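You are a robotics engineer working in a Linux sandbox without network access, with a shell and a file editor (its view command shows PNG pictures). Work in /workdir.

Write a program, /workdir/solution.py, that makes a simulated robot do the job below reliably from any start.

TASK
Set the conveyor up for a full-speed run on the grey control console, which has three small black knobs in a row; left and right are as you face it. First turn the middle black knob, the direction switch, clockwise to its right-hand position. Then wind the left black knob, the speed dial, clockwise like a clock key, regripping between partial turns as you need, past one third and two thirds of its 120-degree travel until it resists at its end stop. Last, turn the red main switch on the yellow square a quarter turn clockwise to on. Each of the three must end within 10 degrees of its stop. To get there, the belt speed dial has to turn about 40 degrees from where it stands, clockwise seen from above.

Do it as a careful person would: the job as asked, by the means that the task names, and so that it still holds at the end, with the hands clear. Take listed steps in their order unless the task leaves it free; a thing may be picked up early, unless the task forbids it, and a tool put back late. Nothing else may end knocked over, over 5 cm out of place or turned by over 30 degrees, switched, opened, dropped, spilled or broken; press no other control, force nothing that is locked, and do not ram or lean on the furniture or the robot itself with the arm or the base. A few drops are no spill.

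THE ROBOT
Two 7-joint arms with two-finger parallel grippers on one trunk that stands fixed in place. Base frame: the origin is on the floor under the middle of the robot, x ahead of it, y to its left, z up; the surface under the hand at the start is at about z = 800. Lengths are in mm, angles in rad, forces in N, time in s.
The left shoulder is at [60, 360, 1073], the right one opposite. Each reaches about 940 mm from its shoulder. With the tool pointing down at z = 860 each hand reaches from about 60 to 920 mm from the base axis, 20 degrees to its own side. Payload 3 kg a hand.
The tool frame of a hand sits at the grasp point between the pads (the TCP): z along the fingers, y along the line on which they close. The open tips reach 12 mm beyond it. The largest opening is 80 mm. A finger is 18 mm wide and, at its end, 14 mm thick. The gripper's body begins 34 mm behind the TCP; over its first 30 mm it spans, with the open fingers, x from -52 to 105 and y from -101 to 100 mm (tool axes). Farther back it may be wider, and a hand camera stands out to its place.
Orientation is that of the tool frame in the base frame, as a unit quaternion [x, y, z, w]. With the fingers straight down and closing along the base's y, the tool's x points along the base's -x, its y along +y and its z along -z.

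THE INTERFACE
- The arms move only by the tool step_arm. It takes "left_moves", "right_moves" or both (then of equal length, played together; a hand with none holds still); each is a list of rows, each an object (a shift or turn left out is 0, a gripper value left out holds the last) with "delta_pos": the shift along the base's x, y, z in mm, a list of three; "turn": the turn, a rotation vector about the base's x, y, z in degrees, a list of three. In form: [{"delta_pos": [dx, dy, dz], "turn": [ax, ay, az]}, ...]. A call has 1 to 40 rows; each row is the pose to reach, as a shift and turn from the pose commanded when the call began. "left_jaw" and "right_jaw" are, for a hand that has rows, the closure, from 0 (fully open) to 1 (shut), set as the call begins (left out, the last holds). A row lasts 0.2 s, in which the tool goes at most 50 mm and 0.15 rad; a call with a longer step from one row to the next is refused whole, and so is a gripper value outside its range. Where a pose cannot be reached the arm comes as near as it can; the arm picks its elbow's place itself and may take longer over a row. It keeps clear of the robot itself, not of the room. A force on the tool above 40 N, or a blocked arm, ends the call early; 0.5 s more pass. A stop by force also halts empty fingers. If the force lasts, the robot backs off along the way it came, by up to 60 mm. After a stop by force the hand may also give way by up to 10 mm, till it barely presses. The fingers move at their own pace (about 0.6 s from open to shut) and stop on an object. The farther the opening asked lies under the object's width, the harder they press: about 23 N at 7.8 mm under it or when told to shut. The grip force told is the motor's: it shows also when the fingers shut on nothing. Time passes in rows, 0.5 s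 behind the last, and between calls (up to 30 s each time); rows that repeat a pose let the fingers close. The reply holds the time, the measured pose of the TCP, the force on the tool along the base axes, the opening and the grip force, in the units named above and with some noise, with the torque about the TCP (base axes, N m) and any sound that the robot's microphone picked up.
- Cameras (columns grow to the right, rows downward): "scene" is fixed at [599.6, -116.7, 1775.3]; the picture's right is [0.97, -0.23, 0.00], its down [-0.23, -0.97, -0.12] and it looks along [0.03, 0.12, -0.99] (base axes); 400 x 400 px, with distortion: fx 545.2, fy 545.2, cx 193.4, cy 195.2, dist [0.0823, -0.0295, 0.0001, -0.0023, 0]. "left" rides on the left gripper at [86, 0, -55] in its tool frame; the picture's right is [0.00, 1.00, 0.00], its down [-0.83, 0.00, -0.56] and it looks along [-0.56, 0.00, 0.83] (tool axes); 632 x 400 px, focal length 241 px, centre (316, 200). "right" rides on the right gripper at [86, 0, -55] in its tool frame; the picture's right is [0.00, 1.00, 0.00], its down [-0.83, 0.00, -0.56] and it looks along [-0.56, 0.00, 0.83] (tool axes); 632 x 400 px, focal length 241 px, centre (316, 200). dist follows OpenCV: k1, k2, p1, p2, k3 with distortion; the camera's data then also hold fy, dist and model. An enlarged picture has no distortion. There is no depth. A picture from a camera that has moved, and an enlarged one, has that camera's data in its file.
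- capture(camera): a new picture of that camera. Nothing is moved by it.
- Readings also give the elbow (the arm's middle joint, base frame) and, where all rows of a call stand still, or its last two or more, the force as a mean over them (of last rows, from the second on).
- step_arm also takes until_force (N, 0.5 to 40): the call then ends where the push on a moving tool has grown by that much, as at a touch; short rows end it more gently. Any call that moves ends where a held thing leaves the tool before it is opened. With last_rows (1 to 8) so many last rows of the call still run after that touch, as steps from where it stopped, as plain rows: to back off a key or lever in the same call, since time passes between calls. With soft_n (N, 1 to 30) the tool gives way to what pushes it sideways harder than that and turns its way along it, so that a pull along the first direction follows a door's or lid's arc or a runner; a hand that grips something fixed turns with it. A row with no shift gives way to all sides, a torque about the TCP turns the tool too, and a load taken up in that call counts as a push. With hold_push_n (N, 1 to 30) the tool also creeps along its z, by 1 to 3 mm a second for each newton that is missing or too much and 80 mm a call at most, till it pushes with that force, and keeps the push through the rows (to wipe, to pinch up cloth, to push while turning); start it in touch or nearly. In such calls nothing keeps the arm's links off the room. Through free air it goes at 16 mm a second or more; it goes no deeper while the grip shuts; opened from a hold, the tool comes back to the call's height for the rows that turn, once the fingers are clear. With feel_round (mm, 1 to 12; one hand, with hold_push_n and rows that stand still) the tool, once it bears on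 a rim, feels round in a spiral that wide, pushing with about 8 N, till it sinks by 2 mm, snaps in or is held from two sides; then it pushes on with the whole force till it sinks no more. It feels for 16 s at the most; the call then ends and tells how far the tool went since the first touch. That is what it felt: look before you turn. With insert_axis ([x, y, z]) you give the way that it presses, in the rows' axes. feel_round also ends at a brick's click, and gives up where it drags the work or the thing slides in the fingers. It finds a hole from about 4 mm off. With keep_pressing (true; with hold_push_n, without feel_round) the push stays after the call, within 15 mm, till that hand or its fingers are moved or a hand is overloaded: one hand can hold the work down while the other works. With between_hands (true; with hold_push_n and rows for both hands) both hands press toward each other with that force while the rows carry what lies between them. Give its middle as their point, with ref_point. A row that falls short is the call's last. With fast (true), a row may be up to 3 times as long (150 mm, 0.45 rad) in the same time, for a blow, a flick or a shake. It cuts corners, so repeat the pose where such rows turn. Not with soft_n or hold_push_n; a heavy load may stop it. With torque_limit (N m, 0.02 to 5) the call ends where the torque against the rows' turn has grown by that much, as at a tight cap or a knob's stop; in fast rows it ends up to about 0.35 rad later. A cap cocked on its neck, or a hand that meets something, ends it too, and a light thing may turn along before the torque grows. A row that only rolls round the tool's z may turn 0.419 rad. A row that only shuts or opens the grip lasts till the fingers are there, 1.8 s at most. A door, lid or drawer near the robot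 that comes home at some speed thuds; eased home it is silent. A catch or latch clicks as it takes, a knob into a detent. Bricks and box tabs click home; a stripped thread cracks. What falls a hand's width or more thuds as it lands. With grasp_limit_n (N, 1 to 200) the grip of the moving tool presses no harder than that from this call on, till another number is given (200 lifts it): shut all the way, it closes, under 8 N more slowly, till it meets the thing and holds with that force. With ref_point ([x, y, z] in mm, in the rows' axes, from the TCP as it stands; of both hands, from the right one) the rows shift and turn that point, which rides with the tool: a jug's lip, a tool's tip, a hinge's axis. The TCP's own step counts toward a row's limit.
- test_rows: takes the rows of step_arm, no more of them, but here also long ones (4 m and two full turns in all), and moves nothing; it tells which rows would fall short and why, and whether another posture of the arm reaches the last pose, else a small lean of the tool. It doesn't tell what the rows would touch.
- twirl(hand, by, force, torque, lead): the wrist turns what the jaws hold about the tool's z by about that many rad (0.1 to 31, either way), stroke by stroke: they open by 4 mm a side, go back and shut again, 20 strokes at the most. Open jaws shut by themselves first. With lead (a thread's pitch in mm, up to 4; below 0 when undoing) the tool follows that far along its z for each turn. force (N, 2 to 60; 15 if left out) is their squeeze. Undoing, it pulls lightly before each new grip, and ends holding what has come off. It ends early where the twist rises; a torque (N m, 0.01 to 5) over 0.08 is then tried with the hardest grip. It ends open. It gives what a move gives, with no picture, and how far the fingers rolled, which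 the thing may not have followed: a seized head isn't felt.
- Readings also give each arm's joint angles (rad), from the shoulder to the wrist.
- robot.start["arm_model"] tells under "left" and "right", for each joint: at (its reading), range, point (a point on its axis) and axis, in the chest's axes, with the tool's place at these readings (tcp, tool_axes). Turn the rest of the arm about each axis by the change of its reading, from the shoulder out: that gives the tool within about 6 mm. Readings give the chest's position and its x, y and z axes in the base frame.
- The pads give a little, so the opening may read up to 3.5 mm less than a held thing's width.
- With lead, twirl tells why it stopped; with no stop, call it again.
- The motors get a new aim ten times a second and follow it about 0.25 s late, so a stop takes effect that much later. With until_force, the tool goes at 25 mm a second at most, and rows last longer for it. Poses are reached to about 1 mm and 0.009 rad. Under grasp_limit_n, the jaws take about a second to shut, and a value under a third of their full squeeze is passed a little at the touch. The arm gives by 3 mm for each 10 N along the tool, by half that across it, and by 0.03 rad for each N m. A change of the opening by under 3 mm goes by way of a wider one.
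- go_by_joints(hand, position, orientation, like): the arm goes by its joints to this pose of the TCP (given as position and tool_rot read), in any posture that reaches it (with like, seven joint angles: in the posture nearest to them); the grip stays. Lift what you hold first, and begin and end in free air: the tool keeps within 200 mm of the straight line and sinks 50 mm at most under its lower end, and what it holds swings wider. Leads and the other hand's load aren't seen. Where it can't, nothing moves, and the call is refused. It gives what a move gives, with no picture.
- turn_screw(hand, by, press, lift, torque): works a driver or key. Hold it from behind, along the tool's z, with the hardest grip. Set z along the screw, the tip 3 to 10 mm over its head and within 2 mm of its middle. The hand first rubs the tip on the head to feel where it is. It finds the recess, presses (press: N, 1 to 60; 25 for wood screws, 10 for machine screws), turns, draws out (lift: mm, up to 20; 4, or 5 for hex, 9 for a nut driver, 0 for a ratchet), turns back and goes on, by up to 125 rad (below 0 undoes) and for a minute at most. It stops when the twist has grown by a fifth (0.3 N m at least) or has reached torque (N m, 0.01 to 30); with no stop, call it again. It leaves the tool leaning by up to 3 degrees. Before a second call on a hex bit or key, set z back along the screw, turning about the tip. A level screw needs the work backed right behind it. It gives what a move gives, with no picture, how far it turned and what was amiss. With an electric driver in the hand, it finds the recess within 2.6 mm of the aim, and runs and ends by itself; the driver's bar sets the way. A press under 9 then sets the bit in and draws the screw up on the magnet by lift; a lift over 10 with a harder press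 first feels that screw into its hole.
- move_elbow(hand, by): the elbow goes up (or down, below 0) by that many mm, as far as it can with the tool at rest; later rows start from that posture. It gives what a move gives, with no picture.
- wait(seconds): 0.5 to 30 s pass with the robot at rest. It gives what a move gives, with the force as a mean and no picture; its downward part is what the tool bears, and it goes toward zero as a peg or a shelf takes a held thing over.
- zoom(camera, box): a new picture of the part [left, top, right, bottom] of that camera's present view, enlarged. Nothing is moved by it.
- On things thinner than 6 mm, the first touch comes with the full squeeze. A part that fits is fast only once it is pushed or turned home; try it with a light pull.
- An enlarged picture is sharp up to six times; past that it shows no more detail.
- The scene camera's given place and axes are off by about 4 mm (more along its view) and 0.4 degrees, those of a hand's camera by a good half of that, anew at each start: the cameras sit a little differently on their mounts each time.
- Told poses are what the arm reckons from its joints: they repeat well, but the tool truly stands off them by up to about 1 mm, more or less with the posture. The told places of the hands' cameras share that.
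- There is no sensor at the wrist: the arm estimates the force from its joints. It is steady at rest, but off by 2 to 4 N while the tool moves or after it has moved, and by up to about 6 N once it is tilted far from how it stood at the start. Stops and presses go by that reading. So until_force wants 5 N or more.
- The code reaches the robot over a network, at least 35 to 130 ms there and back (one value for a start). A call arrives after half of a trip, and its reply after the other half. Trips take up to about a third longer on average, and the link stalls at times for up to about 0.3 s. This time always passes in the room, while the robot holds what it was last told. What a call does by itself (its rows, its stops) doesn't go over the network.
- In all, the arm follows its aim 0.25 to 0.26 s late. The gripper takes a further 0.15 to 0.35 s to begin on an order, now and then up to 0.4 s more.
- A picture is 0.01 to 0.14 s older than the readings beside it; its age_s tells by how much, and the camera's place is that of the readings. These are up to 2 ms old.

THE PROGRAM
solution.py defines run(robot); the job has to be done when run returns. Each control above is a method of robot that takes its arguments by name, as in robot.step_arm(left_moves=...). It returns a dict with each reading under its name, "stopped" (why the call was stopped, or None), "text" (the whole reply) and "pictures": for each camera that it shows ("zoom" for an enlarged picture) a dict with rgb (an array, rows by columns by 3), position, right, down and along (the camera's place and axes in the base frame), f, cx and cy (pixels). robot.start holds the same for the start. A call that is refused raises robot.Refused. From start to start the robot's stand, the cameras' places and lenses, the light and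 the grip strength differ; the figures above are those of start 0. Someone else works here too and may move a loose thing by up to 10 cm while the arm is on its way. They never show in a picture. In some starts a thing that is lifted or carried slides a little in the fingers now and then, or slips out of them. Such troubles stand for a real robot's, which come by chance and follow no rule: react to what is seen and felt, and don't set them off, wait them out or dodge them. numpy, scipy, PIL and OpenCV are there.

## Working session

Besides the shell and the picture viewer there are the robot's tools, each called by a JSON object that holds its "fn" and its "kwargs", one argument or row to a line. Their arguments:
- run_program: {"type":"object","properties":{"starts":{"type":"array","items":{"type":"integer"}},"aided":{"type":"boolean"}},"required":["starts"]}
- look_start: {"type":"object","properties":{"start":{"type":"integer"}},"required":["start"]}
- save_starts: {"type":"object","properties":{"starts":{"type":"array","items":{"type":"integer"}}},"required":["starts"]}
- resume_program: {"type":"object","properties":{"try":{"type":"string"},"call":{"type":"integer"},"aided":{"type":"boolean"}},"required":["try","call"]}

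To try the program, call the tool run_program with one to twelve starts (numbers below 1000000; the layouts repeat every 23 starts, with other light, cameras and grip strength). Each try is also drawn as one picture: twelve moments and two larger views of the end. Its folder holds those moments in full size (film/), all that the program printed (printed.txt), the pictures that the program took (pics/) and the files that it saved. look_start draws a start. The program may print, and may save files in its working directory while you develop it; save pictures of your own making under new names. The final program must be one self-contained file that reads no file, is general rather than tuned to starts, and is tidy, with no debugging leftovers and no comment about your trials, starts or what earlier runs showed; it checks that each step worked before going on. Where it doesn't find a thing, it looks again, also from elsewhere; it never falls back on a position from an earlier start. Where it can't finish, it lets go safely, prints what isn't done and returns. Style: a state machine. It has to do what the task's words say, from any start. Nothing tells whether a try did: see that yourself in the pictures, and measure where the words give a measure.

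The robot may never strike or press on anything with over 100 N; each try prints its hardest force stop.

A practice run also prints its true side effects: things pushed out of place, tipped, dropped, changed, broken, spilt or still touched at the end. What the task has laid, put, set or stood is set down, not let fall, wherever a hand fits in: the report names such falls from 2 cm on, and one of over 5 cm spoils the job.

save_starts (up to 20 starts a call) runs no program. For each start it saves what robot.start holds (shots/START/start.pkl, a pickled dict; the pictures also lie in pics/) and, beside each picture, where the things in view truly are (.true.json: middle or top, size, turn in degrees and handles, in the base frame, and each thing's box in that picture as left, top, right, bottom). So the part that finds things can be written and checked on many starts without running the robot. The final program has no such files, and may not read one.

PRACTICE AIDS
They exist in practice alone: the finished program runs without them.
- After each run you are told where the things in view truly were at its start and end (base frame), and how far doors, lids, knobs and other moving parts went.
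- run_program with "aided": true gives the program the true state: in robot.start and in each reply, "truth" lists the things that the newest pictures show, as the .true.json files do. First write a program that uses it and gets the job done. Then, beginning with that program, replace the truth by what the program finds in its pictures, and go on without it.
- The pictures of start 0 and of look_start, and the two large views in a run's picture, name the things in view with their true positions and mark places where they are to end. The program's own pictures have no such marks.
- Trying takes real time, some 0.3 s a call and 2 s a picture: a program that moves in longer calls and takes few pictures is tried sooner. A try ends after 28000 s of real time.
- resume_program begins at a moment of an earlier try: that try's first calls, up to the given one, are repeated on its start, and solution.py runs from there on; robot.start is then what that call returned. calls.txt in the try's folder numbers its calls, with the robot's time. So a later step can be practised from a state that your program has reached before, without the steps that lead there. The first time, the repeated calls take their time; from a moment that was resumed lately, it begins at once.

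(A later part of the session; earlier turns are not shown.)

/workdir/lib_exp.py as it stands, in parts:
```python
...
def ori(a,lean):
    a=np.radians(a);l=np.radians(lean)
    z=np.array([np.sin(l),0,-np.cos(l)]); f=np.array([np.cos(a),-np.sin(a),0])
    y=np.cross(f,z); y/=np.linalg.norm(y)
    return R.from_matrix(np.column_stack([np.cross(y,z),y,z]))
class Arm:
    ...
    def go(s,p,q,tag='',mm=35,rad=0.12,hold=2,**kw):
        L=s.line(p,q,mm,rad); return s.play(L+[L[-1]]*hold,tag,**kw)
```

```bash
cd /workdir; cut -c1-260 runs/008_start4/printed.txt | head -10
```

```text
turn [683.3, -126.1, 897.5] err [ 0.8 -1.1  1.1] [-0.6  0.1 -0.3] F [2.8, -0.5, 3.4] M [-0.24, -0.01, 0.0] w 9.1 19.3 None [20.4, -60.0, 0.0] [] None
turn 22.5 [683.2, -126.2, 897.4] err [ 0.7 -1.2  1. ] [-0.4  0.1 -0.1] F [2.99, -0.39, 3.09] M [-0.4, -0.01, -0.04] w 9.4 20.2 None [22.8, -60.0, 0.0] [] None
turn 25.0 [683.2, -126.2, 897.4] err [ 0.7 -1.2  1. ] [-0.6  0.  -0.4] F [0.7, -2.03, 3.34] M [-0.31, -0.09, 0.0] w 9.4 20.4 None [25.7, -60.0, 0.0] [] None
turn 27.5 [683.2, -126.3, 897.4] err [ 0.7 -1.3  1. ] [-0.6  0.2 -0.1] F [0.76, -1.89, 3.11] M [-0.32, 0.11, -0.1] w 9.5 20.7 None [28.2, -60.0, 0.0] [] None
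turn 30.0 [683.2, -126.4, 897.4] err [ 0.7 -1.4  1. ] [-0.9  0.1  0.1] F [-0.16, -3.37, 3.38] M [-0.32, -0.11, 0.18] w 9.6 21.3 None [30.0, -60.0, 0.0] [] None
turn 32.5 [683.2, -126.5, 897.5] err [ 0.7 -1.5  1.1] [-0.4 -0.   0.7] F [1.74, -4.12, 3.02] M [-0.38, 0.04, 0.29] w 10.4 16.6 None [30.0, -60.0, 0.0] [] None
turn 35.0 [683.1, -126.4, 897.5] err [ 0.6 -1.4  1.1] [-0.5  0.2  0.7] F [-0.44, -3.63, 3.42] M [-0.33, -0.04, 0.3] w 11.0 15.9 None [30.0, -60.0, 0.0] [] None
turn 37.5 [683.2, -126.5, 897.6] err [ 0.7 -1.5  1.2] [-0.4 -0.1  0.5] F [0.98, -5.45, 4.59] M [-0.09, -0.05, 0.44] w 12.0 16.1 None [30.0, -60.0, 0.0] [] None
turn 40.0 [683.1, -126.5, 897.6] err [ 0.6 -1.5  1.2] [-0.2 -0.   0.6] F [0.08, -4.65, 4.2] M [-0.14, 0.02, 0.34] w 13.0 15.1 None [30.0, -60.0, 0.0] [] None
turn 42.5 [683.2, -126.6, 897.6] err [ 0.7 -1.6  1.2] [-0.4 -0.   0.7] F [1.2, -5.62, 3.44] M [-0.17, 0.11, 0.47] w 13.7 15.2 None [30.0, -60.0, 0.0] [] None
```

```bash
cd /workdir; python3 -c "
import pickle,numpy as np,cv2
from PIL import Image
rows=[]
for s in (2,3,4):
    o=pickle.load(open(f'runs/006_start{s}/data.pkl','rb'))
    rows.append(np.hstack([p['rgb'][30:370,156:476] for p,t,k in o if k is not None]))
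im=np.vstack(rows)
w=np.hstack([cv2.resize(o[0][0]['rgb'],(800,506)),cv2.resize(o[8][0]['rgb'],(800,506))])
Image.fromarray(np.vstack([im,w])).save('pics/a.png')
"
```

```text
(no output)
```

View /workdir/pics/a.png

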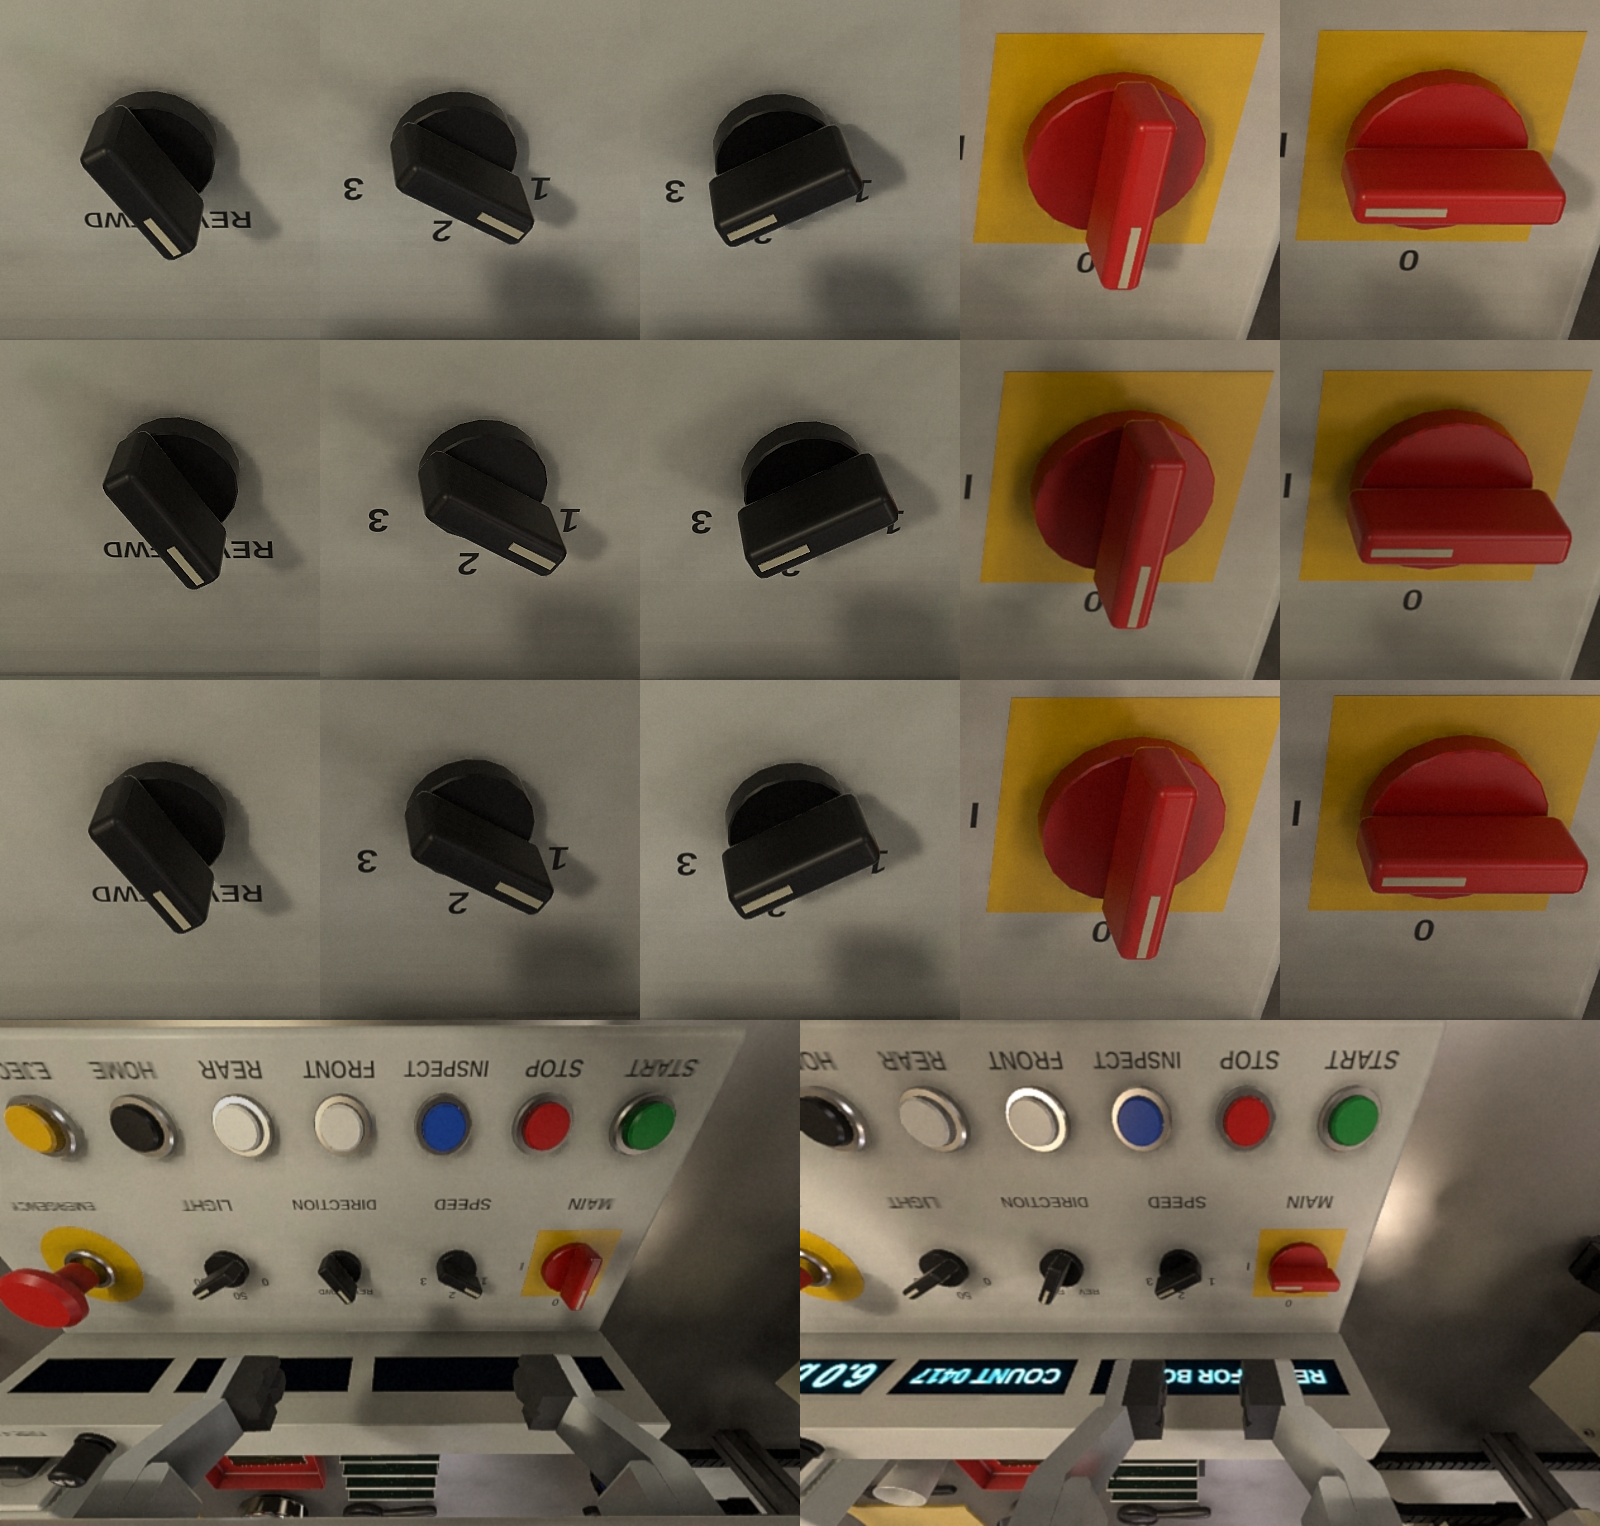

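```bash
cd /workdir; cat > vis.py <<'E'
from dataclasses import dataclass

import cv2
import numpy as np

UP = np.array([0.0, 0.0, 1.0])
PITCH = 75.0
FIN_TOP = 24.0
DECK_GUESS = 870.0

@dataclass(frozen=True)
class Shape:
    red: bool
    disc_radius: float
    disc_height: float
    fin_length: float
    fin_width: float

BLACK = Shape(False, 13.0, 6.0, 30.0, 7.5)
RED = Shape(True, 18.0, 6.0, 38.0, 7.5)

def heading(angle):
    a = np.radians(angle)
    return np.array([np.cos(a), -np.sin(a), 0.0])

def project(pic, points):
    d = points - pic["position"]
    depth = np.maximum(d @ pic["along"], 1e-3)
    x, y = d @ pic["right"] / depth, d @ pic["down"] / depth
    if pic.get("dist") is not None:
        k1, k2, p1, p2, k3 = pic["dist"]
        x, y = np.clip(x, -1, 1), np.clip(y, -1, 1)
        r2 = x * x + y * y
        gain = 1 + r2 * (k1 + r2 * (k2 + r2 * k3))
        x, y = (x * gain + 2 * p1 * x * y + p2 * (r2 + 2 * x * x),
                y * gain + 2 * p2 * x * y + p1 * (r2 + 2 * y * y))
    return pic["cx"] + pic["f"] * x - 0.5, pic["cy"] + pic.get("fy", pic["f"]) * y - 0.5

def slide_to_height(pic, points, z):
    eye = pic["position"]
    return eye + (points - eye) * (z - eye[2]) / (points[..., 2:] - eye[2])

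def top_view(pic, centre, half, step):
    ticks = np.arange(-half, half + 1) * step
    x, y = np.meshgrid(ticks, ticks)
    u, v = project(pic, centre + np.dstack([x, y, 0 * x]))
    return cv2.remap(pic["rgb"].astype(np.float32), u.astype(np.float32), v.astype(np.float32),
                     cv2.INTER_LINEAR, borderValue=0)

def colour_maps(view, step):
    r, g, b = cv2.split(view)
    total = r + g + b + 30
    size = int(40 / step) | 1
    ground = cv2.morphologyEx(cv2.blur(total, (3, 3)), cv2.MORPH_CLOSE, np.ones((size, size), np.uint8))
    dark = np.clip((0.60 - total / ground) / 0.2, 0, 1)
    red = np.clip(((r - 2 * g + b) / total - 0.1) / 0.2, 0, 1)
    yellow = np.clip(((g - b) / total - 0.08) / 0.08, 0, 1)
    return dark * (1 - red), red, yellow

def silhouette(pic, shape, foot, angle, centre, half, step):
    along, across = heading(angle), heading(angle + 90)
    rim = [shape.disc_radius * heading(a) + h * UP for a in range(0, 360, 15) for h in (0, shape.disc_height)]
    fin = [s * shape.fin_length / 2 * along + t * shape.fin_width / 2 * across + h * UP
           for s in (-1, 1) for t in (-1, 1) for h in (shape.disc_height, FIN_TOP - 0.5)]
    mark = [s * shape.fin_length * along + t * across + FIN_TOP * UP for s in (0.11, 0.47) for t in (-1, 1)]
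    mask = np.zeros((2 * half + 1,) * 2, np.uint8)
    for points, value in ((rim, 255), (fin, 255), (mark, 0)):
        flat = slide_to_height(pic, foot + np.array(points), centre[2])
        pixels = np.round(((flat - centre)[:, :2] / step + half) * 16).astype(np.int32)
        cv2.fillConvexPoly(mask, cv2.convexHull(pixels), value, cv2.LINE_8, 4)
    return mask.astype(np.float32) / 255

def fit_knob(pic, shape, foot):
    step, half = 0.3, 150
    angles, slack = np.arange(-180, 180, 8.0), 45
    for spread in (6.0, 3.0, 0):
        centre = slide_to_height(pic, foot + FIN_TOP / 2 * UP, foot[2])
        dark, red, _ = colour_maps(top_view(pic, centre, half + slack, step), step)
        seen = red if shape.red else dark
        best = None
        for angle in angles:
            mask = silhouette(pic, shape, foot, angle, centre, half, step)
            _, score, _, (col, row) = cv2.minMaxLoc(cv2.matchTemplate(2 * seen - 1, mask, cv2.TM_CCORR))
            if best is None or score > best[0]:
                best = score, angle, col, row, mask
        _, angle, col, row, mask = best
        foot = foot + np.array([col - slack, row - slack, 0]) * step
        angles, slack = angle + np.linspace(-spread, spread, 7), 8
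    seen = seen[row:row + 2 * half + 1, col:col + 2 * half + 1]
    near = cv2.dilate(mask, np.ones((21, 21), np.uint8))
    return foot, angle, np.minimum(seen, mask).sum() / np.maximum(seen * near, mask).sum(), seen, mask
E
cat > t1.py <<'E'
import pickle,time,glob
from vis import *
from PIL import Image
ims=[]
for f in sorted(glob.glob('runs/006*/data.pkl')):
    for p,tr,k in pickle.load(open(f,'rb')):
        if k is None: continue
        for n,(pv,now) in tr.items():
            if np.linalg.norm(pv-k)<5:
                t=time.time()
                foot,a,q,seen,mask=fit_knob(p,RED if n=='main switch' else BLACK,np.array(pv)+[5,-4,0])
                print(f,n,(foot-pv).round(1),round(a-now,1),round(float(q),2),round(time.time()-t,2))
                ims.append((np.dstack([seen,mask,mask])*255).astype(np.uint8))
Image.fromarray(np.vstack([np.hstack(ims[i*5:i*5+5]) for i in range(3)])).save('pics/a.png')
E
python3 t1.py
```

```text
runs/006_start2/data.pkl belt direction switch [ 1.1 -1.6  0. ] 3.0 0.86 0.26
runs/006_start2/data.pkl belt speed dial [ 0.5 -3.7  0. ] 3.0 0.85 0.23
runs/006_start2/data.pkl belt speed dial [ 1.7 -4.3  0. ] -14.0 0.82 0.22
runs/006_start2/data.pkl main switch [1.7 0.8 0. ] -1.0 0.93 0.23
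runs/006_start2/data.pkl main switch [1.4 1.1 0. ] 1.0 0.93 0.23
runs/006_start3/data.pkl belt direction switch [-2.2  2.9  0. ] 2.0 0.88 0.24
runs/006_start3/data.pkl belt speed dial [-2.2  2.   0. ] 4.0 0.88 0.23
runs/006_start3/data.pkl belt speed dial [-1.9  2.   0. ] 3.0 0.87 0.22
runs/006_start3/data.pkl main switch [1.1 2.  0. ] 0.0 0.89 0.22
runs/006_start3/data.pkl main switch [1.4 2.3 0. ] 1.0 0.92 0.22
runs/006_start4/data.pkl belt direction switch [-1.6 -0.1  0. ] 4.0 0.88 0.22
runs/006_start4/data.pkl belt speed dial [-1.9 -0.7  0. ] 4.0 0.88 0.22
runs/006_start4/data.pkl belt speed dial [-1.9 -1.   0. ] 1.0 0.86 0.22
runs/006_start4/data.pkl main switch [-1.3  4.1  0. ] 0.0 0.93 0.23
runs/006_start4/data.pkl main switch [-1.3  4.1  0. ] 0.0 0.95 0.23
```

View /workdir/pics/a.png

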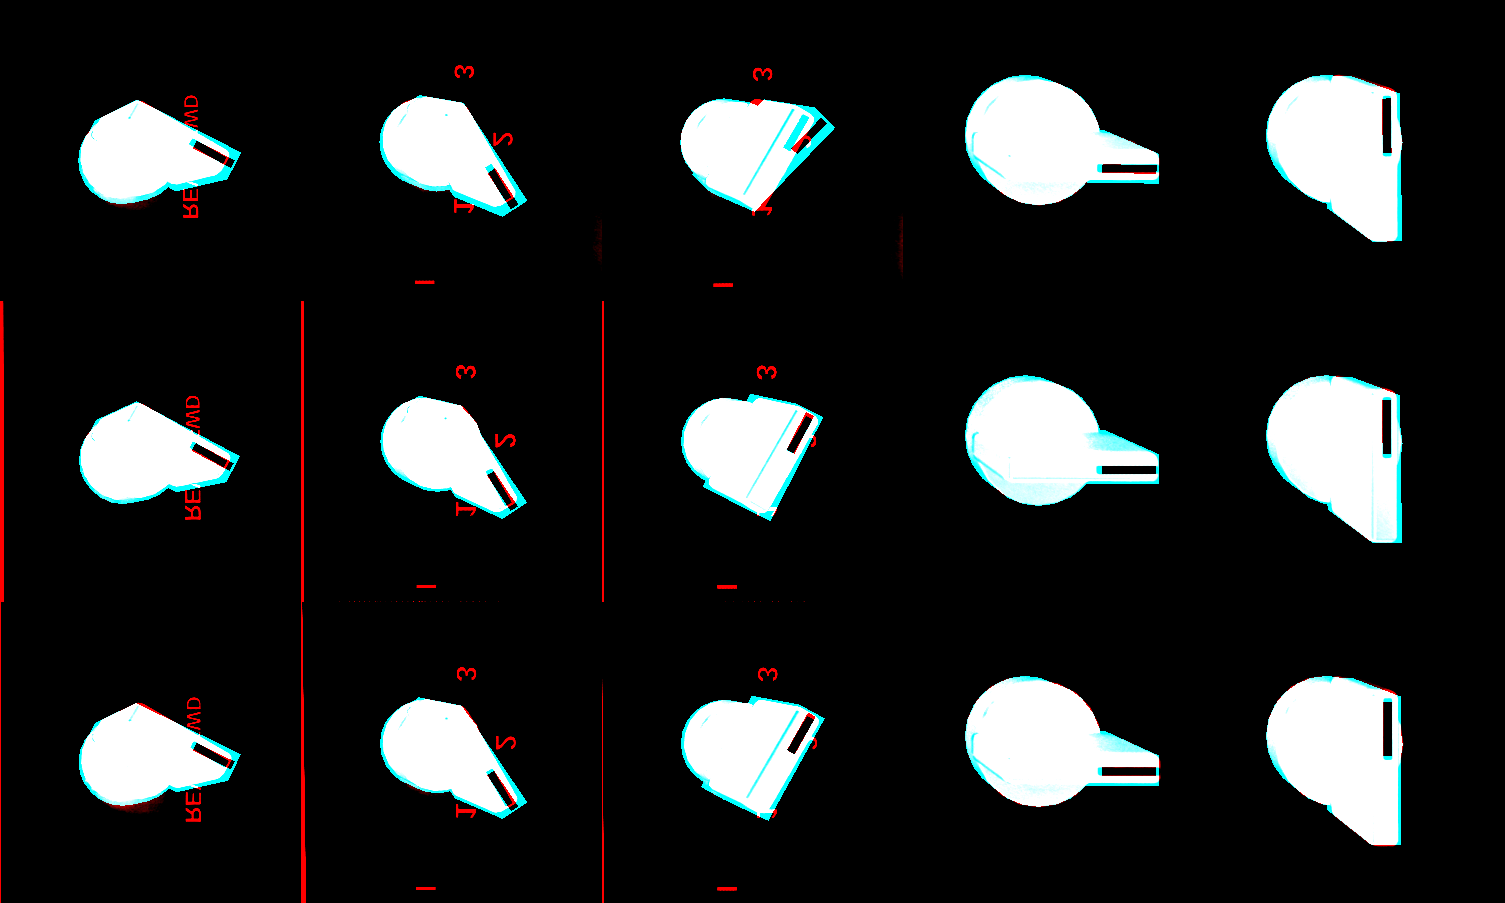

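```bash
cd /workdir; cat > t2.py <<'E'
import pickle,time,glob
from vis import *
from scipy.optimize import minimize
step,half,slack=0.2,190,30
def sil(pic,P,foot,angle,centre):
    R_,H,L,W,T,m0,m1,mw,Lb,Wb=P
    along, across = heading(angle), heading(angle + 90)
    rim = [R_ * heading(a) + h * UP for a in range(0, 360, 15) for h in (0, H)]
    fin = [s * l / 2 * along + t * w / 2 * across + h * UP for s in (-1, 1) for t in (-1, 1) for h,l,w in ((H,L,W),(T,L,W))]
    mark = [s * along + t *mw* across + FIN_TOP * UP for s in (m0,m1) for t in (-1, 1)]
    mask = np.zeros((2 * half + 1,) * 2, np.uint8)
    for points, value in ((rim, 255), (fin, 255), (mark, 0)):
        flat = slide_to_height(pic, foot + np.array(points), centre[2])
        pixels = np.round(((flat - centre)[:, :2] / step + half) * 16).astype(np.int32)
        cv2.fillConvexPoly(mask, cv2.convexHull(pixels), value, cv2.LINE_8, 4)
    return mask.astype(np.float32) / 255
for red in (False,True):
    D=[]
    for f in sorted(glob.glob('runs/006*/data.pkl')):
        for p,tr,k in pickle.load(open(f,'rb')):
            if k is None: continue
            for n,(pv,now) in tr.items():
                if np.linalg.norm(pv-k)<5 and (n=='main switch')==red:
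                    foot=fit_knob(p,RED if red else BLACK,np.array(pv))[0]
                    c=slide_to_height(p,foot+12*UP,870)
                    d,r,_=colour_maps(top_view(p,c,half+slack,step),step)
                    D.append((p,foot,now,c,2*((r if red else d)>0.5).astype(np.float32)-1))
    def cost(P):
        return -sum(cv2.matchTemplate(s,sil(p,P,foot,now,c),cv2.TM_CCORR).max() for p,foot,now,c,s in D)/len(D)
    P=np.array([18,6,37,7,23,4,18,1,0,0.]) if red else np.array([12.5,6,27,6,23,3,13,1,0,0.])
    b=cost(P)
    for st in (1,0.5,0.5,0.25,0.25):
        for i in range(8):
            for sg in (1,-1):
                while True:
                    Q=P.copy();Q[i]+=sg*st*(0.4 if i==7 else 1);c=cost(Q)
                    if c<b: P,b=Q,c
                    else: break
    print(red,P,b)
E
time python3 t2.py
```

```text
False [12.5   7.   28.25  6.25 23.    2.75 12.75  0.9   0.    0.  ] -20332.555
True [17.75  6.25 38.5   6.5  23.    3.   18.5   0.9   0.    0.  ] -33147.668
real	0m10.239s
user	0m10.178s
sys	0m0.219s
```

```bash
cd /workdir; python3 - <<'E'
s=open('vis.py').read()
s=s.replace("BLACK = Shape(False, 13.0, 6.0, 30.0, 7.5)","BLACK = Shape(False, 12.5, 7.0, 28.3, 6.3)").replace("RED = Shape(True, 18.0, 6.0, 38.0, 7.5)","RED = Shape(True, 17.8, 6.3, 38.5, 6.5)")
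s=s.replace("FIN_TOP - 0.5","FIN_TOP - 1").replace("mark = [s * shape.fin_length * along + t * across + FIN_TOP * UP for s in (0.11, 0.47) for t in (-1, 1)]","mark = [s * along + t * across + FIN_TOP * UP for s in (3, shape.fin_length / 2 - 1) for t in (-0.9, 0.9)]")
s+='''
def blobs(strength, step, smallest, largest):
    mask = cv2.morphologyEx((strength > 0.5).astype(np.uint8), cv2.MORPH_OPEN, np.ones((3, 3), np.uint8))
    count, _, stats, middles = cv2.connectedComponentsWithStats(mask)
    return [middles[i] for i in range(1, count)
            if smallest < stats[i, cv2.CC_STAT_AREA] * step ** 2 < largest
            and max(stats[i, cv2.CC_STAT_WIDTH], stats[i, cv2.CC_STAT_HEIGHT]) * step < 2.5 * largest ** 0.5]

def find_row(pic, deck):
    step, half = 1.5, 400
    centre = np.array([700.0, 0.0, deck + FIN_TOP / 2])
    dark, red, yellow = colour_maps(top_view(pic, centre, half, step), step)
    blacks = np.array(blobs(dark, step, 150, 1800)).reshape(-1, 2)
    around = cv2.blur(yellow * (1 - red), (41, 41))
    best, best_miss = None, 0.15
    for switch in blobs(red, step, 400, 3500):
        if around[int(switch[1]), int(switch[0])] < 0.05:
            continue
        for last in blacks:
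            stride = (last - switch) / 3
            length = np.linalg.norm(stride)
            if not 0.65 < length * step / PITCH < 1.5 or stride[1] > -0.5 * length:
                continue
            gaps = [np.linalg.norm(blacks - switch - i * stride, axis=1).min() for i in (1, 2)]
            if max(gaps) / length < best_miss:
                best_miss, best = max(gaps) / length, switch + np.outer(range(4), stride)
    if best is None:
        return None
    return true_scale(pic, centre + np.c_[(best - half) * step, np.zeros(4)]) - FIN_TOP / 2 * UP

def true_scale(pic, row):
    stride = np.polyfit(range(len(row)), row, 1)[0]
    return pic["position"] + (row - pic["position"]) * PITCH / np.linalg.norm(stride)
'''
open('vis.py','w').write(s)
E
python3 t1.py; cat > t3.py <<'E'
import pickle,time,glob,json,os
from vis import *
for s in sorted(int(x) for x in os.listdir('shots')):
    st=pickle.load(open(f'shots/{s}/start.pkl','rb'))
    T={}
    for f in glob.glob(f'shots/{s}/pics/*.true.json'):
        for t in json.load(open(f))['things']: T[t['name']]=t
    m=np.array(T['main switch']['pivot'])
    o=[]
    for c,p in st['pictures'].items():
        r=find_row(p,870)
        o.append(f"{c}:{None if r is None else (r.mean(0)-m+[0,112.5,0]).round(0)}")
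    print(s,*o)
E
time python3 t3.py
cat > t4.py <<'E'
import pickle,time,glob
from vis import *
names=['main switch','belt speed dial','belt direction switch','light dial']
for f in sorted(glob.glob('runs/006*/data.pkl')):
    for p,tr,k in pickle.load(open(f,'rb')):
        if k is not None: continue
        row=find_row(p,870)
        if row is None: print('none');continue
        true=np.array([tr[n][0] for n in names]); r0=row
        fits=[fit_knob(p,RED if i==0 else BLACK,row[i]) for i in range(4)]
        row=true_scale(p,np.array([f[0] for f in fits]))
        print((r0-true).mean(0).round(1),(row-true).mean(0).round(1),(row-true).std(0).round(1),[round(float(f[1]-tr[n][1])) for f,n in zip(fits,names)],[round(float(f[2]),2) for f in fits])
E
python3 t4.py
```

```text
runs/006_start2/data.pkl belt direction switch [ 0.8 -2.2  0. ] 0.0 0.93 0.22
runs/006_start2/data.pkl belt speed dial [ 0.2 -4.6  0. ] 1.0 0.92 0.22
runs/006_start2/data.pkl belt speed dial [ 0.8 -4.3  0. ] 2.0 0.92 0.22
runs/006_start2/data.pkl main switch [1.7 0.8 0. ] 0.0 0.96 0.21
runs/006_start2/data.pkl main switch [1.4 1.1 0. ] 1.0 0.96 0.22
runs/006_start3/data.pkl belt direction switch [-2.2  2.3  0. ] 0.0 0.96 0.22
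runs/006_start3/data.pkl belt speed dial [-2.2  1.4  0. ] 0.0 0.96 0.21
runs/006_start3/data.pkl belt speed dial [-1.9  1.7  0. ] 1.0 0.95 0.22
runs/006_start3/data.pkl main switch [1.1 2.  0. ] 0.0 0.92 0.23
runs/006_start3/data.pkl main switch [1.4 2.  0. ] 0.0 0.95 0.23
runs/006_start4/data.pkl belt direction switch [-1.6 -0.7  0. ] 0.0 0.94 0.22
runs/006_start4/data.pkl belt speed dial [-1.9 -1.3  0. ] 0.0 0.95 0.23
runs/006_start4/data.pkl belt speed dial [-1.6 -1.3  0. ] 0.0 0.95 0.23
runs/006_start4/data.pkl main switch [-1.3  4.1  0. ] 0.0 0.94 0.24
runs/006_start4/data.pkl main switch [-1.   4.4  0. ] 0.0 0.96 0.23
0 scene:[ 2. -1. -8.] right:[ 4.  1. -5.] left:[ 5.  2. -5.]
1 scene:[ 1. -3. -9.] right:[-3.  3. -4.] left:[-0. -0. -5.]
2 scene:[  2.   2. -20.] right:[  7.  -3. -12.] left:[ 0.  1. -3.]
3 scene:[  6.  -7. -15.] right:[ 1.  2. -8.] left:[-0.  2. -2.]
4 scene:[ 0.  2. -9.] right:[-1. -0. -7.] left:None
5 scene:[  4.   1. -12.] right:[ 3. -2. -4.] left:[-0.  2. -6.]
6 scene:[ 5. -2. -9.] right:None left:[ 3.  1. -8.]
7 scene:[ -5.   1. -11.] right:[ 3.  2. -2.] left:None
8 scene:[ 2. -1. -6.] right:[ 3.  1. -3.] left:[-2.  1. -3.]
9 scene:[  8.   3. -14.] right:[-1.  1. -2.] left:None
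10 scene:[  2.   3. -11.] right:[-2.  1. -5.] left:[ 1.  0. -7.]
11 scene:[  2.   2. -13.] right:[ 4.  0. -5.] left:None
12 scene:[  3.   2. -16.] right:[ 5. -2. -4.] left:[ 3. -3. -2.]
13 scene:[ -1.  -8. -10.] right:[-1. -0. -5.] left:None
14 scene:[-0.  3. -7.] right:[  5.   2. -13.] left:None
15 scene:[-9.  7. -5.] right:[-2.  3. -4.] left:[-4.  4. -4.]
16 scene:[ -4.  -1. -15.] right:[ 2.  2. -8.] left:None
17 scene:[  1.  -5. -26.] right:[ 1. -1. -5.] left:None
18 scene:[  1.  -6. -13.] right:[ 5.  3. -7.] left:None
19 scene:[ -2.   9. -31.] right:[ 0. -1. -2.] left:[-1.  0. -6.]
20 scene:[-10.   6. -14.] right:[ 3. -3. -3.] left:None
21 scene:[ 2.  6. -6.] right:[ 2. -1. -8.] left:[ 1.  3. -3.]
22 scene:[ -7.   9. -14.] right:[-2.  1. -0.] left:[ 1.  3. -9.]
[  5.4  -4.6 -10.5] [ 4.  -3.7 -4.2] [0.1 0.1 0. ] [-1, -1, -1, 2] [0.88, 0.93, 0.92, 0.9]
[  5.4  -4.5 -11.1] [ 3.9 -3.7 -4.4] [0.2 0.2 0. ] [0, -1, 0, 1] [0.9, 0.92, 0.9, 0.89]
[  5.4  -4.7 -10.5] [ 4.  -3.7 -4. ] [0.1 0.2 0. ] [0, 0, 1, 1] [0.89, 0.9, 0.9, 0.9]
[ 0.7 -0.3 -4.7] [0.2 0.1 1.9] [0.4 0.2 0. ] [-1, 0, 1, 1] [0.93, 0.93, 0.94, 0.92]
[-1.6  2.  -2.2] [-0.   0.1  1.7] [0.4 0.2 0. ] [0, -1, 0, 0] [0.92, 0.95, 0.94, 0.93]
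[ 0.9  1.6 -8.5] [-0.5  2.1 -1.8] [0.3 0.2 0. ] [0, -1, -1, 1] [0.89, 0.9, 0.91, 0.9]
[ 0.8  1.3 -8.5] [-0.7  2.  -2. ] [0.3 0.2 0. ] [-1, 0, 1, 2] [0.89, 0.91, 0.9, 0.9]
[ 1.   0.9 -7.8] [-0.2  2.1 -2.2] [0.3 0.2 0. ] [0, -2, 1, 2] [0.89, 0.9, 0.9, 0.9]
[ 0.5  0.6 -4.6] [-0.1  1.3  1.7] [0.3 0.1 0. ] [-1, 1, 1, 1] [0.87, 0.94, 0.93, 0.93]
[-1.3  2.9 -2.1] [0.1 1.2 2.1] [0.2 0.1 0. ] [0, 0, 1, 1] [0.88, 0.94, 0.94, 0.93]
[ 1.3 -1.9 -7.9] [-0.5 -1.2 -1.4] [0.3 0.1 0. ] [-1, -1, -1, 0] [0.88, 0.93, 0.92, 0.91]
[ 0.8 -1.6 -7.6] [-0.5 -0.8 -1.3] [0.1 0.1 0. ] [-1, 0, 1, 1] [0.9, 0.93, 0.91, 0.91]
[ 1.1 -1.6 -7.5] [-0.3 -0.9 -1.3] [0.3 0.1 0. ] [-1, 0, 0, 2] [0.89, 0.9, 0.9, 0.91]
[-3.2  2.  -2.5] [-3.7  2.5  3.9] [0.2 0.2 0. ] [-1, 0, 0, 1] [0.93, 0.93, 0.93, 0.92]
[-5.1  4.2 -0.4] [-3.9  2.5  4. ] [0.2 0.3 0. ] [0, 0, 0, 1] [0.92, 0.95, 0.94, 0.93]
real	0m2.980s
user	0m2.875s
sys	0m0.695s
```

```bash
cd /workdir; cat lib_exp.py > solution.py; cat >> solution.py <<'E'
def run(robot):
    Rr=Arm(robot,'right');L=Arm(robot,'left'); D=ori(0,0)
    def pose(kk,a,back=0):
        q=ori(a,20); return kk+[0,0,19.5]-q.apply([0,0,7.3+back]),q
    def t(A,kk,a0,a1):
        r=robot.test_rows(**{A.side+'_moves':A.rows([(kk+[-25,0,120],D),pose(kk,a0,70)]+[pose(kk,a) for a in np.linspace(a0,a1,6)])})
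        print(A.side,kk,a0,a1,{k:v for k,v in r.items()})
    t(Rr,np.array([685,0,870]),-60,70)
    L.go([400,380,1150],D,'park')
    t(Rr,np.array([685,0,870]),-60,70)
    t(Rr,np.array([685,75,870]),0,100)
    t(Rr,np.array([885,75,870]),0,100)
    Rr.go([400,-380,1150],D,'park')
    t(L,np.array([685,0,870]),-60,70)
    t(L,np.array([735,-125,870]),-30,40)
E
```

```text
(no output)
```

{"fn": "run_program", "kwargs": {
  "starts": [5]
}}

```text
start 5: the program ran to its end; ended at 5 s after 8 calls; force stops 0; side effects: none; picture: runs/009_start5/film.png
truly, at the start (base frame, mm): belt direction switch middle [685.0, -75.0, 880.0], turned to -30.0 degrees (shut -30.0, open 30.0); belt speed dial middle [685.0, 0.0, 880.0], turned to -60.0 degrees (shut -60.0, open 60.0); main switch middle [685.0, 75.0, 879.0], turned to 0.0 degrees (shut 0.0, open 90.0); counter zero button middle [600.0, -265.0, 877.0], slid to -0.0 (shut 0.0, open 3.0); eject button middle [600.0, -215.0, 877.0], slid to -0.0 (shut 0.0, open 3.0); emergency stop middle [685.0, -240.0, 900.0], slid to 0.0 (shut 0.0, open 8.0); shuttle home button middle [600.0, -165.0, 877.0], slid to -0.0 (shut 0.0, open 3.0); belt start button middle [600.0, 85.0, 877.0], slid to -0.0 (shut 0.0, open 3.0); fuse carrier middle [762.0, -220.0, 946.0], turned -90.0 degrees; rear shuttle send button middle [600.0, -115.0, 877.0], slid to -0.0 (shut 0.0, open 3.0); belt stop button middle [600.0, 35.0, 877.0], slid to -0.0 (shut 0.0, open 3.0); light dial middle [685.0, -150.0, 880.0], turned to 60.0 degrees (shut -60.0, open 60.0); scratched circuit board middle [475.0, -180.0, 801.0], turned -96.0 degrees; front shuttle send button middle [600.0, -65.0, 877.0], slid to -0.0 (shut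 0.0, open 3.0); inspect button middle [600.0, -15.0, 877.0], slid to -0.0 (shut 0.0, open 3.0); front fixture plate middle [740.0, 500.0, 1000.0], slid to 0.0 (shut 0.0, open 932.0)
truly, at the end (base frame, mm): belt direction switch middle [685.0, -75.0, 880.0], turned to -30.0 degrees (shut -30.0, open 30.0); belt speed dial middle [685.0, 0.0, 880.0], turned to -60.0 degrees (shut -60.0, open 60.0); main switch middle [685.0, 75.0, 879.0], turned to 0.0 degrees (shut 0.0, open 90.0); counter zero button middle [600.0, -265.0, 877.0], slid to -0.0 (shut 0.0, open 3.0); eject button middle [600.0, -215.0, 877.0], slid to -0.0 (shut 0.0, open 3.0); front fixture plate middle [740.0, 500.0, 1000.0], slid to 0.0 (shut 0.0, open 932.0); shuttle home button middle [600.0, -165.0, 877.0], slid to -0.0 (shut 0.0, open 3.0); emergency stop middle [685.0, -240.0, 900.0], slid to 0.0 (shut 0.0, open 8.0); scratched circuit board middle [475.0, -180.0, 801.0], turned -96.0 degrees; rear shuttle send button middle [600.0, -115.0, 877.0], slid to -0.0 (shut 0.0, open 3.0); fuse carrier middle [762.0, -220.0, 946.0], turned -90.0 degrees; belt start button middle [600.0, 85.0, 877.0], slid to -0.0 (shut 0.0, open 3.0)
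truly, parts that move: belt direction switch turns from -30 (shut) to 30 (open) degrees: -30 at the start, -30 to -30 on the way, -30 at the end; belt speed dial turns from -60 (shut) to 60 (open) degrees: -60 at the start, -60 to -60 on the way, -60 at the end; main switch turns from 0 (shut) to 90 (open) degrees: 0 at the start, 0 to 0 on the way, 0 at the end; counter zero button slides from 0 (shut) to 3 (open) mm: -0 at the start, -0 to -0 on the way, -0 at the end; eject button slides from 0 (shut) to 3 (open) mm: -0 at the start, -0 to -0 on the way, -0 at the end; emergency stop slides from 0 (shut) to 8 (open) mm: 0 at the start, 0 to 0 on the way, 0 at the end; shuttle home button slides from 0 (shut) to 3 (open) mm: -0 at the start, -0 to -0 on the way, -0 at the end; belt start button slides from 0 (shut) to 3 (open) mm: -0 at the start, -0 to -0 on the way, -0 at the end
right [685   0 870] -60 70 {'stopped': None, 'text': 'every row is in reach', 'every row is in reach': '', 'pictures': {}}
park [399.6, 380.2, 1149.6] err [-0.4  0.2 -0.4] [0. 0. 0.] F [-0.47, 2.67, 1.55] M [-0.31, -0.2, -0.06] w 80.0 0.1 None [] [] None
right [685   0 870] -60 70 {'stopped': None, 'text': 'every row is in reach', 'every row is in reach': '', 'pictures': {}}
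right [685  75 870] 0 100 {'stopped': None, 'text': 'every row is in reach', 'every row is in reach': '', 'pictures': {}}
right [885  75 870] 0 100 {'stopped': None, 'text': 'right hand would fall short: row 1, 2, 3, 4, 5, 6, 7, 8 (row 1: the arm is stretched; short by 130.0 mm and 0.0 rad; no clear posture reaches the last pose from here)', 'right hand would fall short': 'row 1, 2, 3, 4, 5, 6, 7, 8 (row 1: the arm is stretched; short by 130.0 mm and 0.0 rad; no clear posture reaches the last pose from here)', 'pictures': {}}
park [399.6, -379.7, 1149.8] err [-0.4  0.3 -0.2] [0. 0. 0.] F [-0.18, -0.28, -0.66] M [0.08, -0.04, -0.05] w 80.0 0.0 None [] [] None
left [685   0 870] -60 70 {'stopped': None, 'text': 'every row is in reach', 'every row is in reach': '', 'pictures': {}}
left [ 735 -125  870] -30 40 {'stopped': None, 'text': 'left hand would fall short: row 1 (row 1: the arm is stretched; short by 17.0 mm and 0.0 rad; another posture of the arm reaches the last pose)', 'left hand would fall short': 'row 1 (row 1: the arm is stretched; short by 17.0 mm and 0.0 rad; another posture of the arm reaches the last pose)', 'pictures': {}}
```

```bash
cd /workdir; cut -c1-900 runs/009_start5/printed.txt
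```

```text
right [685   0 870] -60 70 {'stopped': None, 'text': 'every row is in reach', 'every row is in reach': '', 'pictures': {}}
park [399.6, 380.2, 1149.6] err [-0.4  0.2 -0.4] [0. 0. 0.] F [-0.47, 2.67, 1.55] M [-0.31, -0.2, -0.06] w 80.0 0.1 None [] [] None
right [685   0 870] -60 70 {'stopped': None, 'text': 'every row is in reach', 'every row is in reach': '', 'pictures': {}}
right [685  75 870] 0 100 {'stopped': None, 'text': 'every row is in reach', 'every row is in reach': '', 'pictures': {}}
right [885  75 870] 0 100 {'stopped': None, 'text': 'right hand would fall short: row 1, 2, 3, 4, 5, 6, 7, 8 (row 1: the arm is stretched; short by 130.0 mm and 0.0 rad; no clear posture reaches the last pose from here)', 'right hand would fall short': 'row 1, 2, 3, 4, 5, 6, 7, 8 (row 1: the arm is stretched; short by 130.0 mm and 0.0 rad; no clear posture reaches the last pose from here)', 'pictures': {}}
park [399.6, -379.7, 1149.8] err [-0.4  0.3 -0.2] [0. 0. 0.] F [-0.18, -0.28, -0.66] M [0.08, -0.04, -0.05] w 80.0 0.0 None [] [] None
left [685   0 870] -60 70 {'stopped': None, 'text': 'every row is in reach', 'every row is in reach': '', 'pictures': {}}
left [ 735 -125  870] -30 40 {'stopped': None, 'text': 'left hand would fall short: row 1 (row 1: the arm is stretched; short by 17.0 mm and 0.0 rad; another posture of the arm reaches the last pose)', 'left hand would fall short': 'row 1 (row 1: the arm is stretched; short by 17.0 mm and 0.0 rad; another posture of the arm reaches the last pose)', 'pictures': {}}
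```

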